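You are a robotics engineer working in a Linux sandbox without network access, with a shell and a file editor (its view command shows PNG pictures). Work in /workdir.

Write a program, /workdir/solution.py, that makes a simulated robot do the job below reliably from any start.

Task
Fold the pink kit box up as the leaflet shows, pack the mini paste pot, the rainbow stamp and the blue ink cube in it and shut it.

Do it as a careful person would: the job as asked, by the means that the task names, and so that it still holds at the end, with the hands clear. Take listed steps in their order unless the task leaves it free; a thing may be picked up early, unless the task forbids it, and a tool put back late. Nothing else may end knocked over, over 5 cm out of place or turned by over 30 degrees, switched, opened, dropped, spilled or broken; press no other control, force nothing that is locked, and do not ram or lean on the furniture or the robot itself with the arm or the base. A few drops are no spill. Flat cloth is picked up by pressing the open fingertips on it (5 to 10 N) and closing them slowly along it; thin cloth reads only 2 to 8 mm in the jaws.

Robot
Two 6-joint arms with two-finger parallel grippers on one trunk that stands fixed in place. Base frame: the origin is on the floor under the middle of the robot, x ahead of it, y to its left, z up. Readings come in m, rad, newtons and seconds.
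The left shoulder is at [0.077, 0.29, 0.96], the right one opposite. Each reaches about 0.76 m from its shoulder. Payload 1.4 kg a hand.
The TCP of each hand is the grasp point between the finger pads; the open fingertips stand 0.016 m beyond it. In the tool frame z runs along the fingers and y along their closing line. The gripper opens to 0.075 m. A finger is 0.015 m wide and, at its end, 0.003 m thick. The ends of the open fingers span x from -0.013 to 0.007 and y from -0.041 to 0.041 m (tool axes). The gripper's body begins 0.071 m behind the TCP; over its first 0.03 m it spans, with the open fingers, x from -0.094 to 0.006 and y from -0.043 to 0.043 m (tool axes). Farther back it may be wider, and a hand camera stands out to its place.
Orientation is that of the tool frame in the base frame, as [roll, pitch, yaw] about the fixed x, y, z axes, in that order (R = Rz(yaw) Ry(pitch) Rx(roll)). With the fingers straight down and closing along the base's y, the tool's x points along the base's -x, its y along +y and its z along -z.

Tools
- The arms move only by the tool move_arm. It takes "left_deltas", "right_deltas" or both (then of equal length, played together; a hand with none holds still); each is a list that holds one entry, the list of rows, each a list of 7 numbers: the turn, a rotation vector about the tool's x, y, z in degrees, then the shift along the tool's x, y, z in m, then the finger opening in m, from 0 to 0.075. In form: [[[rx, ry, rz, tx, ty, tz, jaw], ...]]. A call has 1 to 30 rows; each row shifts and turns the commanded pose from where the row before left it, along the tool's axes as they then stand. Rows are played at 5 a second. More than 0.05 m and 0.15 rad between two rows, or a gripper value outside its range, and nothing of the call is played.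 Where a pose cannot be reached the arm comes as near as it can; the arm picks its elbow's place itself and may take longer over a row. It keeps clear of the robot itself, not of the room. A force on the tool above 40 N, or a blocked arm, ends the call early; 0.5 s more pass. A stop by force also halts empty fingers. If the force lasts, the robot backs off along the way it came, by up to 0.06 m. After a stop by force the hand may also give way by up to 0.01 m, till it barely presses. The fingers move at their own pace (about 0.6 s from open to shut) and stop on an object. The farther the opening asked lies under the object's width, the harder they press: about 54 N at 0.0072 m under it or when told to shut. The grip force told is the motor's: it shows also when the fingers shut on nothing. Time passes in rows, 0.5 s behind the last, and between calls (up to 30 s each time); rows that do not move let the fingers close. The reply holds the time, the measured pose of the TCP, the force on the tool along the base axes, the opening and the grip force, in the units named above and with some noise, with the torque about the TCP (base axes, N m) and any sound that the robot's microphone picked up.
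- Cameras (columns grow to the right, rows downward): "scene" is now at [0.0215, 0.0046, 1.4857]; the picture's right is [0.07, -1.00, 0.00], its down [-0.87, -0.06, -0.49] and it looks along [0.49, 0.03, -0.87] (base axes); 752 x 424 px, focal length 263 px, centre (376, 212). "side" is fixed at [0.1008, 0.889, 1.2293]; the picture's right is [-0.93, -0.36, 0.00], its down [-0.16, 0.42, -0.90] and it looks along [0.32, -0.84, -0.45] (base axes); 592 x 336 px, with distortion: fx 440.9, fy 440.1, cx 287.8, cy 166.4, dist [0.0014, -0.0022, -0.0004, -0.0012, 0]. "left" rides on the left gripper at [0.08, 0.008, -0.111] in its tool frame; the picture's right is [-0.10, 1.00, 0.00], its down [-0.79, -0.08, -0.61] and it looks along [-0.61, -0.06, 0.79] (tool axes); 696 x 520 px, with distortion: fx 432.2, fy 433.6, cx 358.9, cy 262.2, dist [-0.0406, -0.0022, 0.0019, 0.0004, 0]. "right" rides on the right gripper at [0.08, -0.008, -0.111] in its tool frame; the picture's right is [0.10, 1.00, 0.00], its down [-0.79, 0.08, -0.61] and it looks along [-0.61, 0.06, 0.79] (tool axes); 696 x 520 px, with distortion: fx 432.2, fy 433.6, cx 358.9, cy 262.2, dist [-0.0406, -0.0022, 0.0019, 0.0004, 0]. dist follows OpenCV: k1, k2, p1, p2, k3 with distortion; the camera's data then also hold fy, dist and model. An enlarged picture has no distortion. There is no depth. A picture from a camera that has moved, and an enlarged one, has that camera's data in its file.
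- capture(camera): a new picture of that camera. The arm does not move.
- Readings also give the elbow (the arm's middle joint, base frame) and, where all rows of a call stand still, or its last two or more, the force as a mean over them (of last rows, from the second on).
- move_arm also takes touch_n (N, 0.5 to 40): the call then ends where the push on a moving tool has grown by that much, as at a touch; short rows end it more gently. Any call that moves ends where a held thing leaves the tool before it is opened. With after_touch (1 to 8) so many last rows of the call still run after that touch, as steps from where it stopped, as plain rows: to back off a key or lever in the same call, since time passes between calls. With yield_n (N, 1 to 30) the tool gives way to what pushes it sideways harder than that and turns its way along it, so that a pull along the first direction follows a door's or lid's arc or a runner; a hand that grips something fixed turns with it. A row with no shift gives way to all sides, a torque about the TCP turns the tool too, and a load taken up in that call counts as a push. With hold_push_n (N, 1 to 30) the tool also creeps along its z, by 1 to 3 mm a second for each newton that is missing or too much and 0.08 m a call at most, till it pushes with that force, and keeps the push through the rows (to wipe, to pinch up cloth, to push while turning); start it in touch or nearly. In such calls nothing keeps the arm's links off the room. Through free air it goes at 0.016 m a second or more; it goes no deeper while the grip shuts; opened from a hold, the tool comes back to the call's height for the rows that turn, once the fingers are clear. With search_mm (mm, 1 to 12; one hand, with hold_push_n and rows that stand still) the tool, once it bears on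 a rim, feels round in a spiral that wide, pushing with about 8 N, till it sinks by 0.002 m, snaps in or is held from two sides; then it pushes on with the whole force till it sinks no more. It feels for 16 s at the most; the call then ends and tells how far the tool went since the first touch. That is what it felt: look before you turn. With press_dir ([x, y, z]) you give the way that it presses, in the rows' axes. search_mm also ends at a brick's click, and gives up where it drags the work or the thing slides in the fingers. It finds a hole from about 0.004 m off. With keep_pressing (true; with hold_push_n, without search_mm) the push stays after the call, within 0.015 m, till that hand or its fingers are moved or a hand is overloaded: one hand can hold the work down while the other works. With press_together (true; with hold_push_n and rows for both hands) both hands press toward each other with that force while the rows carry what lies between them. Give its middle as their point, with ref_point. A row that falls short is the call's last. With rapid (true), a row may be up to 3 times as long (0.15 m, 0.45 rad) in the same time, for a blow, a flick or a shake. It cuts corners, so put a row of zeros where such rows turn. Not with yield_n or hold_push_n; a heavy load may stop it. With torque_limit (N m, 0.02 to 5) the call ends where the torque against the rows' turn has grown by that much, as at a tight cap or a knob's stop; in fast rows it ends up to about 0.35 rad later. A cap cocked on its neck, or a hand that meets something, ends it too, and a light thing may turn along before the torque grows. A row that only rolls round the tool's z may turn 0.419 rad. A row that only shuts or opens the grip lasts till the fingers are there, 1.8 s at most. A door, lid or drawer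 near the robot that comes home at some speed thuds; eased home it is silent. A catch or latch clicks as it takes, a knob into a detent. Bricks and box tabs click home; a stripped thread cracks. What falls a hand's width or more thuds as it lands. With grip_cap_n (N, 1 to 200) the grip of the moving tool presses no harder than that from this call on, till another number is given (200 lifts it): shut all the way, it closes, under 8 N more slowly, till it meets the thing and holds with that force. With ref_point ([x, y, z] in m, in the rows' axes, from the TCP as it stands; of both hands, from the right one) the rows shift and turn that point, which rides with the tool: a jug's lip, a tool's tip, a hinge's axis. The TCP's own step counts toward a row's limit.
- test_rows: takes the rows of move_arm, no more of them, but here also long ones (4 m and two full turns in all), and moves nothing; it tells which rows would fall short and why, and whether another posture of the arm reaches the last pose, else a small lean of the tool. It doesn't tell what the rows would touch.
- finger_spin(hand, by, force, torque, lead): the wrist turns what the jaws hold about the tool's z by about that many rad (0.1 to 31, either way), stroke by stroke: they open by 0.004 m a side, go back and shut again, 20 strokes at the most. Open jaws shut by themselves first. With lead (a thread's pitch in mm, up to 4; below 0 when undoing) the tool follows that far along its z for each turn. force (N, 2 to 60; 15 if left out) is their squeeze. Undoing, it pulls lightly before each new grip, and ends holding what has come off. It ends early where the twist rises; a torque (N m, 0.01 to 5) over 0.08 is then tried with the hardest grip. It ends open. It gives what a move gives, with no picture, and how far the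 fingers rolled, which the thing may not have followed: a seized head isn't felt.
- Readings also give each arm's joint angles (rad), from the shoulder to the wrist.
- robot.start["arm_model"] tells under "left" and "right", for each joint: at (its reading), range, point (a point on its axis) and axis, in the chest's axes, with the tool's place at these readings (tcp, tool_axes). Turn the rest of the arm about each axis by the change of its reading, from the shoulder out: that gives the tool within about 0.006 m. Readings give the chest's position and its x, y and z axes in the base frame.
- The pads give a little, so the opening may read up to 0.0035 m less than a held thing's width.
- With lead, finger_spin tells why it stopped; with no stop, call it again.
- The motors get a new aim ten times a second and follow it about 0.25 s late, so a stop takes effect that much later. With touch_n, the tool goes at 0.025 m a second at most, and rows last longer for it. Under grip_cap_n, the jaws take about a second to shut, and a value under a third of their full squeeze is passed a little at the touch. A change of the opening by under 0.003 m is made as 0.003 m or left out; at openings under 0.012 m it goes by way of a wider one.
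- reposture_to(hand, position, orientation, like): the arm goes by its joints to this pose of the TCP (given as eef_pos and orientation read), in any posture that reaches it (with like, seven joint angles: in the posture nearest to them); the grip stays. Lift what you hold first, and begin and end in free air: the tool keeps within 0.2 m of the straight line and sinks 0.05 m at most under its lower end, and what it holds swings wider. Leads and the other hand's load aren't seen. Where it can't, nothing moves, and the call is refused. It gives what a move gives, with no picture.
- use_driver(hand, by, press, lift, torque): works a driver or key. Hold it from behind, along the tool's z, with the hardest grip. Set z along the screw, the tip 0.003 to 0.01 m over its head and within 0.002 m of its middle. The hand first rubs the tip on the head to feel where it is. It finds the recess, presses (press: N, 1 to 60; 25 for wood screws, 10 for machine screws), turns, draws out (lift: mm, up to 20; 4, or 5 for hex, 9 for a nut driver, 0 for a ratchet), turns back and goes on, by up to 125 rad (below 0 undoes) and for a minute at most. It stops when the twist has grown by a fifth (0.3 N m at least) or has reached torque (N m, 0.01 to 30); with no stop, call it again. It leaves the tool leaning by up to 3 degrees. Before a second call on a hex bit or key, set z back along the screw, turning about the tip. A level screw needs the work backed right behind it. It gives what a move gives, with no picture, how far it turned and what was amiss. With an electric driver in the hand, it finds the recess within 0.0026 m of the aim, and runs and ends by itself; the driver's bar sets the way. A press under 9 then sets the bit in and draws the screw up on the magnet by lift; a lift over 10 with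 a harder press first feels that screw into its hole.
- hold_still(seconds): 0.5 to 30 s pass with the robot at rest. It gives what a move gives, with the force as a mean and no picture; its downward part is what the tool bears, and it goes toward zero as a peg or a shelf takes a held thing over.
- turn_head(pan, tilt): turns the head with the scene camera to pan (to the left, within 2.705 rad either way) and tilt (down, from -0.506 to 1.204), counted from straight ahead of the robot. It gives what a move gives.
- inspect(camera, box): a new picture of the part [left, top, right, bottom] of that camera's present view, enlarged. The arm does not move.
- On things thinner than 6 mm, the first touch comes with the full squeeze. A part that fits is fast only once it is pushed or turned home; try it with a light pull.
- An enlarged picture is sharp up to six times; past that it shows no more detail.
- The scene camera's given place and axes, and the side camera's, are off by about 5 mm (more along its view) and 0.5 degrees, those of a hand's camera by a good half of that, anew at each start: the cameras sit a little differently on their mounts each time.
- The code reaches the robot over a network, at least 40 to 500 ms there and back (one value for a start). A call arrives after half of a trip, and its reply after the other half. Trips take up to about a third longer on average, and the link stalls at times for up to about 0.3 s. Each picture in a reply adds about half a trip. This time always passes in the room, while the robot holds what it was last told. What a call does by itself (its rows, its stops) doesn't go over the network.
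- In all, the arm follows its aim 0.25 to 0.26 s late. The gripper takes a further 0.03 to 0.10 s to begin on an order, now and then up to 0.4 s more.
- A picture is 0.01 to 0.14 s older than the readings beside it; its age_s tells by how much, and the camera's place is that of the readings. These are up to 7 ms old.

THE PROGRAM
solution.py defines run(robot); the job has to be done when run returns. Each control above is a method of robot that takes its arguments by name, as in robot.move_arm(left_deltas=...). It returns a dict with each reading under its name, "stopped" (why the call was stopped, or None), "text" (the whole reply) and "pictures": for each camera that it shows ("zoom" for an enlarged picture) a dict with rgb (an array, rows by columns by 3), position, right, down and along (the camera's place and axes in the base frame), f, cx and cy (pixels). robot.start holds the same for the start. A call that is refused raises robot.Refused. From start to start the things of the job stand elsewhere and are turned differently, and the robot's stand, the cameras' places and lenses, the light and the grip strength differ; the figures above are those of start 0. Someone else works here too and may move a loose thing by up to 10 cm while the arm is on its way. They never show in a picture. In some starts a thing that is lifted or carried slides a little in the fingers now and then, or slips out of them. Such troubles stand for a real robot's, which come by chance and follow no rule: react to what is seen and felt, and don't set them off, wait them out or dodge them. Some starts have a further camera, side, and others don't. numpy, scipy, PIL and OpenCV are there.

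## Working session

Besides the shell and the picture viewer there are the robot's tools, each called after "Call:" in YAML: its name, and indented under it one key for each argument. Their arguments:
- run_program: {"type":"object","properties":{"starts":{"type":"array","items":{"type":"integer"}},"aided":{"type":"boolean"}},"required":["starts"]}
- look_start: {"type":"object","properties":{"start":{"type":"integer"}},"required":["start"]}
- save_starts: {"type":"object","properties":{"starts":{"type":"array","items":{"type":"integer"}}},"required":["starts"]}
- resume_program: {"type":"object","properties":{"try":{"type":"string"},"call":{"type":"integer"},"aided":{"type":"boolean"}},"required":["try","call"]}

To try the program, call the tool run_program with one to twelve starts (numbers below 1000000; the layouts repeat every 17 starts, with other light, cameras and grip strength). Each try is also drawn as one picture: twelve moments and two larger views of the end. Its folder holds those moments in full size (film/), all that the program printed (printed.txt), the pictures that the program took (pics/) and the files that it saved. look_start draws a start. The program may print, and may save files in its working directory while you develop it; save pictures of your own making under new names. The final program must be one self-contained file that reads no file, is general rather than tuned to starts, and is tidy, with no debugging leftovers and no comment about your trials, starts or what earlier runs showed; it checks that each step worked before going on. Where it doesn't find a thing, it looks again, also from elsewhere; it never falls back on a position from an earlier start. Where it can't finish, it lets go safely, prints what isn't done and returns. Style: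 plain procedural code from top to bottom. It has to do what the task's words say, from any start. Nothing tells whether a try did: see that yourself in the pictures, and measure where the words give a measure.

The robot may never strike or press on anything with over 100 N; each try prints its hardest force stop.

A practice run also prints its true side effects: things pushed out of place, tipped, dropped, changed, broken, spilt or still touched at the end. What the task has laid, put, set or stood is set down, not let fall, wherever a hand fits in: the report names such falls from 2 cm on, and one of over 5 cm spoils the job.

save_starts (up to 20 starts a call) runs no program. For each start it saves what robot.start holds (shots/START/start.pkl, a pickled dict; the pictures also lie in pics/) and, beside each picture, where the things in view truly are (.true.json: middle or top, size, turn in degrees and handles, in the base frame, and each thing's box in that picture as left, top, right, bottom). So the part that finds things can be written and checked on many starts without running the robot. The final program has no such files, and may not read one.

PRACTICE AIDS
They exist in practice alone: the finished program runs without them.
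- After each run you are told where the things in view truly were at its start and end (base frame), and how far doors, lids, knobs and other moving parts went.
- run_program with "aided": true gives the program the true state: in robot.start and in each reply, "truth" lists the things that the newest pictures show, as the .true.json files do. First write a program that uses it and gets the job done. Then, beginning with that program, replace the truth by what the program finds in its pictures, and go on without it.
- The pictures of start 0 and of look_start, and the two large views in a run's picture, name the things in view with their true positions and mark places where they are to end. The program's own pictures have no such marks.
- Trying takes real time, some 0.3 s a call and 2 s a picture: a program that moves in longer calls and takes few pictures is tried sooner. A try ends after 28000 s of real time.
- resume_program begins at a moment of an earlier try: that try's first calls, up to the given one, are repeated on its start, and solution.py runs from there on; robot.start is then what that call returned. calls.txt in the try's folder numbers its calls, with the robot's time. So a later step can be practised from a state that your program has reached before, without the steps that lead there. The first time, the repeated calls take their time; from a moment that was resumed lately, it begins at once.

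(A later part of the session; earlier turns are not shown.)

```bash
cd /workdir; export OMP_NUM_THREADS=1; ./mk.sh /tmp/t.py < dev/all.txt; (python3 /tmp/t.py '[0,1,6,10,15,16]' > /tmp/all.out 2>&1 &); cat dev/core.py dev/ctl.py
```

```text
import numpy as np, cv2
from scipy.optimize import least_squares
from scipy.spatial import KDTree
from scipy.spatial.distance import cdist
from scipy.spatial.transform import Rotation
H = ('left', 'right')
S = {}
X, Y, Z = np.eye(3)
DOWN = np.diag([-1., 1, -1])
class Trouble(Exception):
    """A step did not go as it should."""
# ---- poses (all of these take one or many) ---------------------------------------------
inv = np.linalg.inv
def unit(v):
    return v / np.maximum(1e-9, np.linalg.norm(v, axis=-1, keepdims=True))
def dot(a, b):
    return (a * b).sum(-1, keepdims=True)
def grid(*axes):
    return [a.ravel() for a in np.meshgrid(*[np.array(a, float) for a in axes])]
def turns(axis, deg):
    """Rotation matrices about one axis."""
    K = np.cross(np.eye(3), unit(np.array(axis, float))); t = np.radians(deg)[..., None, None]
    return np.eye(3) + np.sin(t) * K + (1 - np.cos(t)) * (K @ K)
def poses(R, p, at=(0, 0, 0)):
    """Poses with the rotations R whose own point `at` lies on p."""
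    p = p - (R @ np.array(at, float)[..., None])[..., 0]; G = np.zeros(p.shape[:-1] + (4, 4))
    G[..., :3, :3] = R; G[..., :3, 3] = p; G[..., 3, 3] = 1
    return G
def tf(M, P):
    """Points under a pose."""
    P = np.asarray(P, float)
    return M[..., :3, :3] @ P + M[..., :3, 3] if P.ndim == 1 else P @ np.swapaxes(M[..., :3, :3], -1, -2) + M[..., None, :3, 3]
def rv(M):
    return Rotation.from_matrix(M[..., :3, :3]).as_rotvec()
def Rv(v):
    return Rotation.from_rotvec(v).as_matrix()
def nudge(x):
    """Poses from rotation vectors and shifts."""
    return poses(Rv(x[..., :3]), x[..., 3:6])
def moved(G, d):
    return poses(G[..., :3, :3], G[..., :3, 3] + d)
def backed(G, d):
    """Poses of a tool drawn back along its fingers."""
    return moved(G, -d * G[..., :3, 2])
def between(A, B, t, at=(0, 0, 0)):
    return poses(A[:3, :3] @ Rv(rv(inv(A) @ B) * t), tf(A, at) * (1 - t) + tf(B, at) * t, at)
def apart(A, B, at=(0, 0, 0)):
    """How far two poses differ: metres and degrees."""
    return np.linalg.norm(tf(A, at) - tf(B, at)), np.degrees(np.linalg.norm(rv(inv(A) @ B)))
def nearest(P, Q):
    """How far each of the points P is from the nearest of Q."""
    return KDTree(Q).query(P)[0]
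def piecemeal(function, items, *arguments):
    """Work through a long array a part at a time."""
    return np.concatenate([function(items[i:i + 1000], *arguments) for i in range(0, len(items), 1000)])
# ---- the arms' kinematics ------------------------------------------------------------------
JOINTS = [0, 1, 3, 4, 5, 6]
TIP = np.array([0.001, 0, 0.016])
WRIST = np.array([-0.044, 0, -0.166])
def make_arm(start, h):
    m = start['arm_model'][h]; chest = np.array(start['chest position'])
    a = dict(at=np.array(m['at'])[JOINTS], range=np.array(m['range'])[JOINTS], point=np.array(m['point'])[JOINTS] + chest, axis=unit(np.array(m['axis'])[JOINTS]),
             tool=poses(Rv(rv(np.array(m['tool_axes']).T)), m['tcp'] + chest), screw=np.zeros((6, 4, 4)), error=np.zeros(18))
    a['screw'][:, :3, :3] = np.cross(np.eye(3), a['axis'][:, None]); a['screw'][:, :3, 3] = np.cross(a['point'], a['axis'])
    angles, _, axes = arm_angles(a, a['tool']); a['sign'] = np.sign(dot(axes, a['axis'])[:, 0]); a['zero'] = a['at'] - a['sign'] * angles
    a['safe'] = a['range'] + np.outer([0, 0, 0, 0, 1, 0], [0.15, -0.15]); a['safe'][2, 0] = a['zero'][2] + 0.3
    return a
def chain(a, q):
    """The tool's pose for the joint angles q, a point on each joint's axis, and the axes."""
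    t = (np.asarray(q) - a['at'])[..., None, None]; M = np.eye(4) + np.sin(t) * a['screw'] + (1 - np.cos(t)) * (a['screw'] @ a['screw'])
    for i in range(1, 6): M[..., i, :, :] = M[..., i - 1, :, :] @ M[..., i, :, :]
    return M[..., 5, :, :] @ a['tool'], np.einsum('...ij,...j', M[..., :3, :3], a['point']) + M[..., :3, 3], np.einsum('...ij,...j', M[..., :3, :3], a['axis'])
def fk(a, q):
    return chain(a, q)[0]
def ik(a, G, q):
    """Joint angles near q that put the tool at G."""
    for _ in range(30):
        M, P, A = chain(a, q); e = np.r_[G[:3, 3] - M[:3, 3], 0.2 * rv(G @ inv(M))]
        if np.linalg.norm(e) < 2e-5: break
        J = np.c_[np.cross(A, M[:3, 3] - P), 0.2 * A].T; d = np.linalg.solve(J.T @ J + 1e-5 * np.eye(6), J.T @ e)
        q = q + d * min(1, 0.5 / np.abs(d).max())
    return q
def arm_angles(a, G):
    """Plain geometric angles that put the tool at the poses G, the arm's joint centres, and its axes."""
    W = tf(G, WRIST); x, z = G[..., :3, 0], G[..., :3, 2]; base = a['point'][0]
    psi = np.arctan2(W[..., 1] - base[1], W[..., 0] - base[0]); u = np.stack([np.cos(psi), np.sin(psi), 0 * psi], -1); n = np.cross(Z, u)
    pitch = np.arctan2((z * u).sum(-1), z[..., 2]) % (2 * np.pi) - np.pi / 2
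    e = np.cos(pitch)[..., None] * u - np.sin(pitch)[..., None] * Z; across = np.cross(e, n)
    shoulder = np.r_[base[:2], a['point'][1][2]] + 0.02 * u; J4 = W - 0.0742 * e; d = J4 - shoulder
    L1, L2 = np.linalg.norm(np.diff(a['point'][1:4], axis=0), axis=1); D = np.linalg.norm(d, axis=-1); dip = np.arctan2(-d[..., 2], (d * u).sum(-1))
    upper = dip - np.arccos(np.clip((L1 ** 2 + D ** 2 - L2 ** 2) / (2 * L1 * D), -1, 1)); lower = dip + np.arccos(np.clip((L2 ** 2 + D ** 2 - L1 ** 2) / (2 * L2 * D), -1, 1))
    elbow = shoulder + L1 * (np.cos(upper)[..., None] * u - np.sin(upper)[..., None] * Z)
    angles = np.stack([psi, upper, lower - upper, pitch - lower, np.arcsin(np.clip((z * n).sum(-1), -1, 1)), np.arctan2((x * np.cross(z, across)).sum(-1), (x * across).sum(-1))], -1)
    return angles, np.stack([shoulder, elbow, J4, J4 + 0.05 * across, W + 0.05 * across, W], -2), np.stack([Z + 0 * u, n, n, n, across, z], -2)
def misread(a, q, error=None):
    """How far the joints truly stand from the readings q: by an offset each, and as if the arm's foot were a little displaced."""
    error = a['error'] if error is None else error; _, P, A = chain(a, q)
    J = np.swapaxes(np.concatenate([A, np.cross(A, a['point'][0] - P)], -1), -1, -2)
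    d = np.linalg.solve(J + 1e-9 * np.eye(6), np.broadcast_to(error[6:12, None], J.shape[:-1] + (1,)))[..., 0]
    return error[:6] + d * 0.15 / np.maximum(0.15, np.abs(d).max(-1, keepdims=True))
def as_read(a, q, rounds=6):
    """The readings at which the joints truly stand at q."""
    read = q - a['error'][:6]
    for _ in range(rounds): read = q - misread(a, read)
    return read
def margin(a, q, limits='range'):
    """How far the joints stay from their limits, both truly and by their readings."""
    inside = lambda q: np.minimum(q - a[limits][:, 0], a[limits][:, 1] - q).min(-1); room = np.array(inside(q)); k = room > 0
    room[k] = np.minimum(room[k], inside(as_read(a, q[k], 1)))
    return room
def postures(h, G):
    """Joint angles for poses of a hand."""
    a = S['arm'][h]; middle = a['range'].mean(1)
    return (a['sign'] * arm_angles(a, G)[0] + a['zero'] - middle + np.pi) % (2 * np.pi) - np.pi + middle
def room(h, G):
    return margin(S['arm'][h], postures(h, G), 'safe')
def other(h):
    return 'left' if h == 'right' else 'right'
# ---- driving the soft arms ---------------------------------------------------------------
BAND = np.radians([0.28, 1.0, 0.75, 0.6, 0.5, 0.45])  # how far friction keeps each joint from its command
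PLAY = np.radians([0.11, 0.06, 0.03, 0.04, 0.06, 0.03])
FLEX = np.radians([0, 0.045, 0.03, 0.25, 0.4, 0])
STIFF = np.array([75, 75, 75, 11, 10, 8.])
def sag(a, q):
    """How far the links hang from their motors under their own weight."""
    M, P, A = chain(a, q); middles = np.array([*(P[1:4] + P[2:5]) / 2, P[5], tf(M, [-0.04, 0, -0.09])]); weights = np.array([14.4, 9.6, 4.6, 3.9, 6.9])
    torque = np.array([0] + [np.cross(weights[j - 1:] @ (middles[j - 1:] - P[j]), -Z) @ A[j] for j in range(1, 6)])
    return FLEX * torque + np.radians([0, 0, 0, 0.1, 0.07, 0.1]) * np.tanh(torque / 0.08)
def setup(robot):
    S.update(robot=robot, arm={h: make_arm(robot.start, h) for h in H}, held={}, things={}, lie=dict.fromkeys(SIZES, 0), missing=set(SIZES), lost=set(), aloft=set(), carrying=False, seen=dict(FLAT), heard='', locked=False, again=0)
    S['balance'] = {c: white_balance(robot.start['pictures'][c]['rgb']) for c in ('scene', *H)}; take(robot.start, H)
    for h, a in S['arm'].items(): a.update(up=BAND + PLAY, down=-BAND - PLAY, jaw=min(0.075, gap(h)), mount=inv(read_pose(robot.start, h)) @ camera_pose(robot.start['pictures'][h]))
def read_pose(reply, h):
    return poses(Rotation.from_euler('xyz', reply[h + '_orientation']).as_matrix(), np.array(reply[h + '_eef_pos']))
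def take(reply, stopped=()):
    """Take in a reply's readings; the hands that were stopped are now told to stay where they are."""
    S['r'] = reply
    for h, a in S['arm'].items():
        a['read'] = ik(a, read_pose(reply, h), np.array(reply[h + '_joint angles'])[JOINTS])
        if h in stopped: a['sent'] = a['read']
        q = a['read'] + misread(a, a['read']); a['cmd'] = a['sent'] + misread(a, a['sent']); a['sag'] = sag(a, q)
        a['give'] = a['sag'] - PLAY * np.clip(2 * (a['cmd'] - q) / BAND, -1, 1); a['q'] = q + a['give']
        if h in stopped: a.update(aim=a['q'], push=np.zeros(3))
def call(control, **arguments):
    """Use one of the robot's controls, and note the sounds in its reply."""
    try: reply = getattr(S['robot'], control)(**arguments)
    except S['robot'].Refused as refusal: raise Trouble(refusal)
    S['heard'] += ' '.join(line for line in reply['text'].split('\n') if 'heard' in line); logcall(control, reply)
    return reply
def attempt(action, *arguments):
    """Do something that may fail; says whether it went well."""
    try: action(*arguments)
    except (Trouble, ValueError, LookupError) as trouble: print('Trouble:', trouble); note(*[t.name for t in traceback.extract_tb(trouble.__traceback__)][1:]); return False
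    return True
def dwell(seconds):
    take(call('hold_still', seconds=seconds))
def here(h):
    return fk(S['arm'][h], S['arm'][h]['q'])
def aim(h):
    return fk(S['arm'][h], S['arm'][h]['aim'])
def miss(h):
    return tf(here(h), TIP) - tf(aim(h), TIP)
def lag(a):
    return a['cmd'] + a['sag'] - a['q']
def gap(h):
    return S['r'][h + '_finger_gap']
def shortened(rows):
    """The rows with others put between them wherever a step would be too long."""
    ways = {h: np.vstack([np.r_[S['arm'][h]['sent'], 0], r]) for h, r in rows.items()}; cuts = 1
    for h, r in ways.items():
        G = fk(S['arm'][h], r[:, :6]); D = inv(G[:-1]) @ G[1:]
        cuts = np.maximum(cuts, np.maximum(np.linalg.norm(D[:, :3, 3], axis=1) / 0.045, np.linalg.norm(rv(D), axis=1) / 0.135).astype(int) + 1)
    return {h: np.array([np.r_[q, b[6]] for a, b, n in zip(r, r[1:], cuts) for q in np.linspace(a[:6], b[:6], n + 1)[1:]]) for h, r in ways.items()}
def play(rows, **options):
    """Play rows of six joint readings and an opening for each hand; go on where the robot stops because a grip has emptied."""
    while len(next(iter(rows.values()))):
        rows = shortened(rows); deltas = {}
        for h, r in rows.items():
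            a = S['arm'][h]; G = fk(a, np.vstack([a['sent'], r[:30, :6]])); D = inv(G[:-1]) @ G[1:]
            deltas[h + '_deltas'] = [np.c_[np.degrees(rv(D)), D[:, :3, 3], np.clip(r[:30, 6], 0, 0.075)].tolist()]
        try: reply = call('move_arm', **deltas, **options)
        except Trouble:
            for h in rows: S['arm'][h]['aim'] = S['arm'][h]['q']
            raise
        why = str(reply['stopped'] or ''); short = [line for line in reply['text'].split('\n') if 'out of reach' in line]
        for h, r in rows.items(): S['arm'][h].update(sent=r[:30][-1, :6], jaw=r[:30][-1, 6])
        if 'left the tool' in why and not S['carrying']:
            idle = {h: np.r_[a['sent'], a['jaw']][None] for h, a in S['arm'].items() if h not in rows}
            for h, a in S['arm'].items(): a['sent'] = ik(a, read_pose(reply, h), a['read'])
            take(reply); rows = {h: r[int(why.split('row ')[1].split()[0]) - 1:] for h, r in rows.items()}
            if idle: play(idle)
        elif why or short: take(reply, H if why else rows); raise Trouble(why + ' '.join(short))
        else: take(reply); rows = {h: r[30:] for h, r in rows.items()}
def send(commands, **options):
    """Send lists of (joint command, opening) to the hands."""
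    n = max(len(c) for c in commands.values()); rows = {}
    for h, c in commands.items():
        a = S['arm'][h]; q, jaws = map(np.array, zip(*c, *c[-1:] * (n - len(c))))
        rows[h] = np.c_[np.clip(as_read(a, q), a['range'][:, 0] + 0.004, a['range'][:, 1] - 0.004), jaws]
    play(rows, **options)
def anchor(h):
    """Give a hand its command anew as a whole pose, should the steps sent no longer add up to it."""
    a = S['arm'][h]; G = fk(a, a['sent']); turn = Rotation.from_matrix(G[:3, :3]).as_euler('xyz'); note('ANCHOR', h, np.degrees(lag(a)).round(1))
    take(call('reposture_to', hand=h, position=G[:3, 3].tolist(), orientation=turn.tolist(), like=np.insert(a['sent'], 2, 0).tolist())); note(np.degrees(lag(a)).round(1))
def grip(h, opening, newton=None):
    send({h: [(S['arm'][h]['cmd'], opening)]}, **({} if newton is None else {'grip_cap_n': newton}))
def tip_jacobian(a, q):
    M, P, A = chain(a, q)
    return np.cross(A, tf(M, TIP) - P).T
def lead(a, path, push):
    """Joint commands for a joint path, led by the lag from friction and by the push to be exerted (one for the end, or one for each point)."""
    middle, half = (a['up'] + a['down']) / 2, (a['up'] - a['down']) / 2; push = np.array(push, float); out = []
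    drag, last = (a['drag'], a['aim']) if a['push'].any() else (np.clip((lag(a) - middle) / half, -1, 1), a['q'])
    if push.ndim == 1: push = [a['push'] + (push - a['push']) * min(1, (k + 1) / min(3, len(path))) for k in range(len(path))]
    for q, force in zip(path, push):
        drag = np.clip(drag + (q - last) / (0.12 * half), -1, 1); last = q
        out.append(q - sag(a, q) + middle + drag * half + force @ tip_jacobian(a, q) / STIFF)
    a.update(push=np.array(force), drag=drag, aim=path[-1])
    return out
def run_joints(paths, jaws={}, push={}):
    send({h: list(zip(lead(S['arm'][h], p, push.get(h, [0, 0, 0])), np.broadcast_to(jaws.get(h, S['arm'][h]['jaw']), len(p)))) for h, p in paths.items()})
def swing(h, stops, jaw):
    """Go through free air by way of these joint angles, and learn from it how far each joint lags."""
    a = S['arm'][h]; path = joint_path([a['aim']] + list(stops)); run_joints({h: list(path)}, {h: jaw})
    if (np.abs(lag(a)) > 1.6 * BAND + 0.01).any() and not S['arm'][other(h)]['push'].any(): attempt(anchor, h)
    d = path[-1] - path[max(0, len(path) - 3)]; e = np.clip(lag(a), -2.5 * BAND, 2.5 * BAND)
    a['up'] = a['up'] + 0.25 * (e - a['up']) * (d > BAND); a['down'] = a['down'] + 0.25 * (e - a['down']) * (d < -BAND)
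    short = np.maximum(0, BAND - (a['up'] - a['down'])) / 2; a['up'] = a['up'] + short; a['down'] = a['down'] - short
def joint_path(stops, step=0.08):
    return np.vstack([np.vstack([np.linspace(a, b, int(np.abs(b - a).max() / step) + 2)[1:], b]) for a, b in zip(stops[:-1], stops[1:])])[:-1]
def line(step=0.01, turn=5, jaws={}, push={}, **ways):
    """Straight moves of the fingertips through poses; both hands keep in step from pose to pose."""
    ways = {h: [aim(h)] + (w if isinstance(w, list) else [w]) for h, w in ways.items()}
    n = max(len(w) for w in ways.values()); ways = {h: w + w[-1:] * (n - len(w)) for h, w in ways.items()}
    cuts = [max(1, *[int(np.ceil(max(np.array(apart(w[k - 1], w[k], TIP)) / [step, turn]) - 1e-6)) for w in ways.values()]) for k in range(1, n)]; paths = {}
    for h, w in ways.items():
        a = S['arm'][h]; G = np.array([between(w[k], w[k + 1], i / cut, TIP) for k, cut in enumerate(cuts) for i in range(1, cut + 1)]); path = [a['aim']]
        for g in G: path.append(ik(a, g, path[-1]))
        paths[h] = np.array(path[1:])
        if np.abs(fk(a, paths[h]) - G).max() > 0.003 or margin(a, paths[h]).min() < min(0, margin(a, a['aim']) - 0.005): raise Trouble('the %s hand cannot reach so far' % h)
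    run_joints(paths, jaws, push)
FEW_JOINTS = [[0], [1], [2], [3], [4], [0, 1], [0, 2], [0, 3], [1, 4], [2, 4], [3, 4], [1, 2], [1, 3], [2, 3], [0, 1, 2], [0, 1, 3], [0, 2, 3], [1, 2, 4], [1, 3, 4], [2, 3, 4]]
def settle(h, within=0.0008):
    """Bring the fingertip onto its aim, moving as few joints as will do."""
    a = S['arm'][h]
    for _ in range(6):
        if np.linalg.norm(miss(h)) < within: break
        J = tip_jacobian(a, a['q']); e = a['aim'] - a['q']; tries = []
        for k in FEW_JOINTS:
            d = np.zeros(6); d[k] = np.linalg.solve(J[:, k].T @ J[:, k] + 0.0009 * np.eye(len(k)), 0.0009 * e[k] - miss(h) @ J[:, k])
            tries.append((np.sum((J @ d + miss(h)) ** 2) + 0.0009 * np.sum((d - e) ** 2) + np.sum((0.14 * BAND[k] * J[:, k]) ** 2), d))
        d = min(tries, key=lambda t: t[0])[1]; now = lag(a)
        send({h: [(a['q'] - a['sag'] + d + np.select([d > 0, d < 0], [np.maximum(now, 0.9 * a['up']), np.minimum(now, 0.9 * a['down'])], 0.6 * now), a['jaw'])]})
```

```bash
cd /workdir; cat dev/geo.py dev/cal.py
```

```text
# ---- the box: panels in the flat blank's frame (x across, y toward the lid) ------
CARD = 0.0015
SIDES = ['right side', 'left side']
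FRONT = ['front wall', 'wall top', 'inner wall', 'left front ear', 'right front ear']
def both(half):
    return half + [(-x, y) for x, y in half[::-1]]
PANELS = {'floor': (None, (0, 0), (0, 1), both([(.081, -.0845), (.081, .0845)])),
          'front wall': ('floor', (0, -.0845), (0, -1), both([(.082, -.1366), (.082, -.0845)])),
          'wall top': ('front wall', (0, -.1366), (0, -1), both([(.079, -.1413), (.079, -.1366)])),
          'inner wall': ('wall top', (0, -.1413), (0, -1), both([(.076, -.1918), (.0788, -.1413)])),
          'back wall': ('floor', (0, .0845), (0, 1), both([(.082, .0845), (.082, .1369)])),
          'lid': ('back wall', (0, .1369), (0, 1), both([(.0775, .1369), (.0775, .299)])),
          'flap': ('lid', (0, .299), (0, 1), both([(.073, .299), (.0615, .3422)]))}
for s, w in ((-1, 'left '), (1, 'right ')):
    for name, parent, at, out, shape in (
            ('side', 'floor', (.081, 0), (s, 0), [(.081, -.0826), (.1332, -.0826), (.1332, .0826), (.081, .0826)]),
            ('front ear', w + 'side', (.1075, -.0822), (0, -1), [(.0832, -.1418), (.1215, -.1418), (.1318, -.1218), (.1318, -.0822), (.0832, -.0822)]),
            ('back ear', w + 'side', (.1075, .0822), (0, 1), [(.0832, .0822), (.1318, .0822), (.1318, .119), (.1215, .139), (.0832, .139)]),
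            ('lid wing', 'lid', (.0775, .218), (s, 0), [(.0775, .141), (.087, .1432), (.0955, .149), (.1045, .161), (.1222, .19), (.1222, .2758), (.0775, .2932)])):
        PANELS[w + name] = (parent, (s * at[0], at[1]), out, [(s * x, y) for x, y in shape][::s])
def fold(name, deg):
    """The turn of a panel about its crease, in its parent's flat frame."""
    at = np.r_[PANELS[name][1], CARD / 2]
    return poses(turns(np.cross(np.r_[PANELS[name][2], 0], Z), deg), at, at)
def frames(B, ang):
    F = {'floor': B}
    for name, panel in list(PANELS.items())[1:]:
        F[name] = F[panel[0]] @ fold(name, ang[name])
    return F
def crease(name):
    """A point on a panel's crease, the way out from it and the way along it, in the flat frame."""
    out = np.r_[PANELS[name][2], 0]
    return np.r_[PANELS[name][1], CARD / 2], out, np.cross(out, Z)
def state(B=None, ang={}):
    """The box's pose and angles, with some changes."""
    return (S['B'] if B is None else B), {**S['ang'], **ang}
def panel_path(name, states):
    return np.array([frames(B, ang)[name] for B, ang in states])
def panel(name):
    return S['things'][name] if name in SIZES else frames(S['B'], S['ang'])[name]
def level(M, at=(0, 0, 0)):
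    """A pose turned upright about its own point `at`."""
    return poses(turns(Z, np.degrees(np.arctan2(M[1, 0], M[0, 0]))), tf(M, at), at)
def lying():
    """The box's pose once it is set straight down on the board."""
    return moved(level(S['B']), (S['board'] - S['B'])[2, 3] * Z)
def lifted():
    return (np.array(apart(S['B'], lying())) > [0.002, 2]).any()
def samples(shape):
    c = np.array(shape); pts = [a + (b - a) * t for a, b in zip(c, np.roll(c, 1, 0)) for t in np.arange(0, 1, 0.009 / np.linalg.norm(b - a))]
    pts += [(x, y) for x in np.arange(c[:, 0].min() + 0.01, c[:, 0].max(), 0.013) for y in np.arange(c[:, 1].min() + 0.01, c[:, 1].max(), 0.013)
            if cv2.pointPolygonTest(np.float32(c), (x, y), True) > 0.004]
    return np.c_[pts, np.full(len(pts), CARD / 2)]
DOTS = {name: samples(panel[3]) for name, panel in PANELS.items()}
POT, STAMP, CUBE = 'mini paste pot', 'rainbow stamp', 'blue ink cube'
SIZES = {POT: (0.04, 0.04, 0.028), STAMP: (0.045, 0.035, 0.022), CUBE: (0.035, 0.035, 0.02)}
def rim(name):
    """The outline of a thing's foot."""
    return (turns(Z, np.arange(0, 360, 22.5)) @ X)[:, :2] * 0.02 if name == POT else np.array(both([(0.5, -0.5), (0.5, 0.5)])) * SIZES[name][:2]
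DOTS.update({name: np.vstack([samples(rim(name)) + z * size[2] * Z for z in (0.15, 1)]) for name, size in SIZES.items()})
DARK, WOOD, BLUE, WHITE, RED = range(5)
def tumbled(name, axis, deg):
    """The pose of a thing that has tipped over, on the spot where it would stand."""
    R = turns(axis, deg)
    return poses(R, np.abs(R[2]) @ SIZES[name] / 2 * Z, SIZES[name][2] / 2 * Z)
# the ways in which each thing may lie, upright first: its pose, the height at which its colour changes, and the colours below and above that
LIES = {POT: [(np.eye(4), 0.017, WHITE, DARK)] + [(tumbled(POT, X, deg), 0.011, DARK, WHITE) for deg in (0, 90)],
        STAMP: [(tumbled(STAMP, *turn), 0.004, RED, WOOD) for turn in ((X, 0), (X, 180), (X, 90), (Y, 90))],
        CUBE: [(tumbled(CUBE, *turn), 0.01, DARK, BLUE) for turn in ((X, 0), (X, 180), (X, 90), (X, -90), (Y, 90), (Y, -90))]}
def is_round(name, lie):
    return name == POT and lie < 2
BOARD = np.array([0.16, 0.4])
def on_board(P):
    """How far the points lie inside the board's rim."""
    return (BOARD - np.abs(tf(inv(S['board']), P)[..., :2])).min(-1)
def cloud(skip=(), B=None, ang={}):
    """Points on the box (with some angles changed, some panels left out) and on the loose things."""
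    F = {**frames(S['B'] if B is None else B, {**S['ang'], **ang}), **{n: M @ LIES[n][S['lie'][n]][0] for n, M in S['things'].items()}}
    return np.vstack([tf(F[n], DOTS[n]) for n in F if n not in skip] + [[0, 0, 0]])
# ---- clearance ---------------------------------------------------------------------
def hand_distance(P, jaw):
    """Distance (never too great) from points in the tool's frame to the gripper."""
    x, y, z = P[..., 0], np.abs(P[..., 1]), P[..., 2]; v = y - jaw / 2
    back = np.minimum(-0.729 * (x + 0.004) + 0.684 * (z - 0.016), -0.353 * (x + 0.05) + 0.936 * (z + 0.033))
    wide = np.linalg.norm(np.maximum(0, [x - 0.006, np.maximum(z - 0.016, -0.071 - z), np.maximum(-v, 0.94 * (v - np.interp(z, [-0.057, -0.013, 0.016], [0.022, 0.006, 0.003])))]), axis=0)
    finger = np.maximum(wide, np.maximum(back, -0.095 - x))
    plate = np.linalg.norm(np.maximum(0, [np.abs(x + 0.044) - 0.05, y - 0.045, np.abs(z + 0.079) - 0.009]), axis=0)
    motor = np.linalg.norm([x + 0.044, y, np.maximum(0, np.abs(z + 0.145) - 0.04)], axis=0) - 0.031
    camera = np.linalg.norm([np.maximum(0, np.abs(x - 0.03) - 0.06), y, z + 0.122], axis=0) - np.interp(x, [0.05, 0.08], [0.016, 0.024])
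    return np.minimum(np.minimum(finger, plate), np.minimum(motor, camera))
def hand_gap(G, jaw, P):
    return hand_distance((P - G[..., None, :3, 3]) @ G[..., :3, :3], jaw).min(-1)
HAND = np.vstack([np.linspace(a, b, 5) for s in (1, -1) for a, b in (([0.003, 0, 0.013, 0.004], [0.003, s * 0.022, -0.06, 0.004]), ([-0.003, 0, 0.013, 0.004], [-0.09, s * 0.022, -0.06, 0.004]),
                                                                     ([-0.085, s * 0.034, -0.08, 0.01], [-0.003, s * 0.034, -0.08, 0.01]))] +
                 [np.linspace([-0.044, 0, -0.1, 0.029], [-0.044, 0, -0.19, 0.029], 5), [[0.0895, 0, -0.122, 0.018], [0.05, 0, -0.122, 0.012], [0.015, 0, -0.122, 0.014]]])
SPREAD = np.outer(np.repeat([0.5, 0, -0.5, 0], [10, 5, 10, 13]), [0, 1, 0, 0])
TIPS = [0, 5, 15, 20]
def arm_balls(h, G, jaw):
    """Balls (x, y, z, radius) that cover a hand, then its arm."""
    b = HAND + SPREAD * np.asarray(jaw)[..., None, None]; centres = arm_angles(S['arm'][h], G)[1]; out = [np.concatenate([b[..., :3] @ np.swapaxes(G[..., :3, :3], -1, -2) + G[..., None, :3, 3], np.broadcast_to(HAND[:, 3:], G.shape[:-2] + (len(HAND), 1))], -1)]
    for i, n, r in ((0, 3, 0.055), (1, 6, 0.042), (2, 1, 0.04), (3, 2, 0.038), (4, 1, 0.036)):
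        c = centres[..., i, None, :] + (centres[..., i + 1, None, :] - centres[..., i, None, :]) * (np.arange(1, n + 1) / n)[:, None]
        out.append(np.concatenate([c, np.full(c.shape[:-1] + (1,), r)], -1))
    return np.concatenate(out, -2)
def swept(h, G, jaw):
    return arm_balls(h, G, jaw).reshape(-1, 4)
def beam_gap(b):
    return np.linalg.norm(np.maximum(0, [b[..., 0] - 0.15, b[..., 2] - 0.85, 0.798 - b[..., 2]]), axis=0) - b[..., 3]
def may_push(h, G, force):
    """Whether the robot will take the commands that make a hand push so from the poses G."""
    a = S['arm'][h]; q = postures(h, G); M, P, A = chain(a, q); sent = as_read(a, q + np.cross(A, tf(M, TIP)[..., None, :] - P) @ force / STIFF, 1)
    return beam_gap(arm_balls(h, fk(a, sent), 0.02)).min(-1) > 0.018
def room_gap(h, G, b, shy=0):
    """Clearance of an arm's balls from the robot's beam (truly, and as the robot reckons), its shoulder, the table and what stands round the board."""
    r = b[..., 3]; u, v, z = np.moveaxis(tf(inv(S['board']), b[..., :3]), -1, 0)
    off = ((fk(S['arm'][h], as_read(S['arm'][h], postures(h, G), 1)) - G) @ [0, 0, -0.07, 1])[..., None, :]
    beam = np.minimum(beam_gap(b) - 0.004, beam_gap(b + off) - 0.015 - shy)
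    leaflet = np.maximum(np.maximum(0.2 + 0.35 * z - u, z - 0.27), np.maximum(v - 0.32, -0.38 - v)) - r
    tins = np.maximum(np.maximum(0.42 - np.abs(v), z - 0.04), 0.02 - u) - r
    bystanders = np.minimum(leaflet, tins)
    for P in [M[:3, 3] for M in S['things'].values() if on_board(M[:3, 3]) < 0.02]:  # where a loose thing stands, nothing else does
        bystanders = np.maximum(bystanders, np.minimum(0.008, 0.085 - np.linalg.norm(b[..., :3] - P, axis=-1)))
    table = np.where(np.isin(np.arange(r.shape[-1]), TIPS), 1, z - r + 0.004)
    shoulder = np.hypot(np.linalg.norm(b[..., :2] - S['arm'][h]['point'][0, :2], axis=-1), np.maximum(0, b[..., 2] - 1.02)) - r - 0.058 - shy
    return np.minimum(np.minimum.reduce([beam, bystanders, table, v + 0.6 - r]).min(-1), shoulder[..., :len(HAND)].min(-1))
def rival_of(h):
    return swept(other(h), aim(other(h)), S['arm'][other(h)]['jaw'])
def gaps(G, balls, jaw, near, rival):
    """Clearance of each pose of a motion from the points `near` (one set, or one for each pose) and from the other arm."""
    sets = near if isinstance(near, list) else [near] * len(G); out = []
    for g, b, P, jaw in zip(G, balls, sets, np.broadcast_to(jaw, len(G))):
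        close = P[np.linalg.norm(P - tf(g, [-0.02, 0, -0.08]), axis=1) < 0.17]
        out.append((min(hand_gap(g, jaw, close) if len(close) else 1, (cdist(b[-10:, :3], P[::3]) - b[-10:, 3:]).min()),
                    (cdist(b[:, :3], rival[:, :3]) - b[:, 3:] - rival[:, 3]).min() if len(rival) else 1))
    return np.array(out)
def best(h, G, jaw, cost=0, near=None, need=0.004, rival=None, tries=150):
    """Index and score of the best of the motions G (candidates by poses); the score is infinite if none will do."""
    def ease(G):
        q = postures(h, G); free = margin(S['arm'][h], q, 'safe').min(1)
        return np.where((free > 0.07) & (np.abs(np.diff(q, axis=1)).max((1, 2), initial=0) < 2), 6 * np.maximum(0, 0.35 - free), np.inf)
    if len(G) == 0: return 0, np.inf
    score = cost + piecemeal(ease, G) + 0.8 * S['again'] * np.random.default_rng(S['again']).random(len(G)); ok = np.flatnonzero(np.isfinite(score))
    ok = ok[np.argsort(score[ok])[:1500]]; balls = arm_balls(h, G[ok], jaw); fixed = room_gap(h, G[ok], balls).min(1)
    score = score[ok] + 40 * np.maximum(0, 0.015 - fixed) + np.where(fixed < 0.003, np.inf, 0)
    near = cloud() if near is None else near; found = (0, np.inf)
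    if rival is None: rival = rival_of(h)
    for n, i in enumerate(np.argsort(score)):
        if score[i] >= found[1] or (n > tries and found[1] < np.inf): break
        clear, away = gaps(G[ok[i]], balls[i], jaw, near, rival).min(0)
        total = score[i] + 100 * max(0, need + 0.008 - clear) + 40 * max(0, 0.05 - away)
        if clear >= need and away > 0.022 and total < found[1]: found = (ok[i], total)
    return found
def choose(what, h, G, *args, **kw):
    i, score = best(h, G, *args, **kw)
    if score == np.inf: raise Trouble('the %s hand finds no way to %s' % (h, what))
    note(what, h, '%.2f' % score)
    return i
def stances(most, step=12):
    """Rotations of a tool that leans up to `most` degrees from straight down, any way round; and their lean."""
    a, b, roll = grid(np.arange(-5, 6) * step, np.arange(-5, 6) * step, np.arange(0, 360, 30)); lean = np.hypot(a, b); k = lean <= most
    return Rv(np.radians(np.c_[a, b, 0 * a][k])) @ turns(Z, roll[k]) @ DOWN, lean[k]
# ---- calibration ---------------------------------------------------------------------------
FLAT = dict.fromkeys(PANELS, 0.)
def fit_camera(v, turn, shift, reaches):
    """Fit a camera's pose to the flat blank; gives the weights of that pose, or nothing if the blank is not well seen."""
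    _, _, cov, off = fit_edges([v], S['B'], FLAT, np.r_[np.zeros(6 + len(HINGES)), [turn] * 3, [shift] * 3], reaches)
    if (np.abs(off) < 0.5).sum() < max(50, 0.7 * len(off)): return None
    return np.linalg.cholesky(inv(0.1 * cov[-6:, -6:] + np.diag(np.repeat([0.002, 0.0006], 3) ** 2))).T
def fit_arms(seen, first):
    """Find the arms' errors, and the scene camera's (first guess: `first`), from the poses in which the hand cameras saw the blank."""
    spread = np.r_[np.tile(np.r_[np.radians([0.6, 0.6, 0.6, 4, 2.5, 3, 0.4, 1, 0.4]), [0.025] * 3, [0.005] * 3, [0.003] * 3], 2), 0.008, 0.008, 0.008, 0.01]
    middle = S['B'][:3, 3]; place = lambda x: poses(Rv(x[36] * Z), middle + x[37:], middle) @ first
    def misfit(z):
        x = z * spread; out = [z]
        for error, (h, a) in zip((x[:18], x[18:36]), S['arm'].items()):
            G = poses(DOWN, np.array([0.35, a['point'][0, 1], 0.87])); q = postures(h, G)
            out.append((fk(a, q + misread(a, q, error)) - G)[:3, 3] / 0.003)
            if not seen[h]: continue
            read, give, M, W = map(np.array, zip(*seen[h]))
            E = inv(place(x) @ M) @ fk(a, read + misread(a, read, error) + give) @ a['mount'] @ nudge(error[12:])
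            out.append(np.einsum('nij,nj->ni', W, np.c_[rv(E), E[:, :3, 3]]).ravel())
        return np.concatenate(out)
    fit = least_squares(misfit, np.zeros(40), loss='soft_l1', f_scale=2, max_nfev=25); x = fit.x * spread; D = place(x) @ inv(S['scene fix'])
    for name in ('B', 'board', 'scene fix'): S[name] = D @ S[name]
    for name, thing in S['things'].items(): S['things'][name] = D @ thing
    for error, a in zip((x[:18], x[18:36]), S['arm'].values()): a['error'] = error
    take(S['r'])
    for a in S['arm'].values(): a['aim'] = a['q']
    return np.abs(fit.fun[40:]).mean()
```

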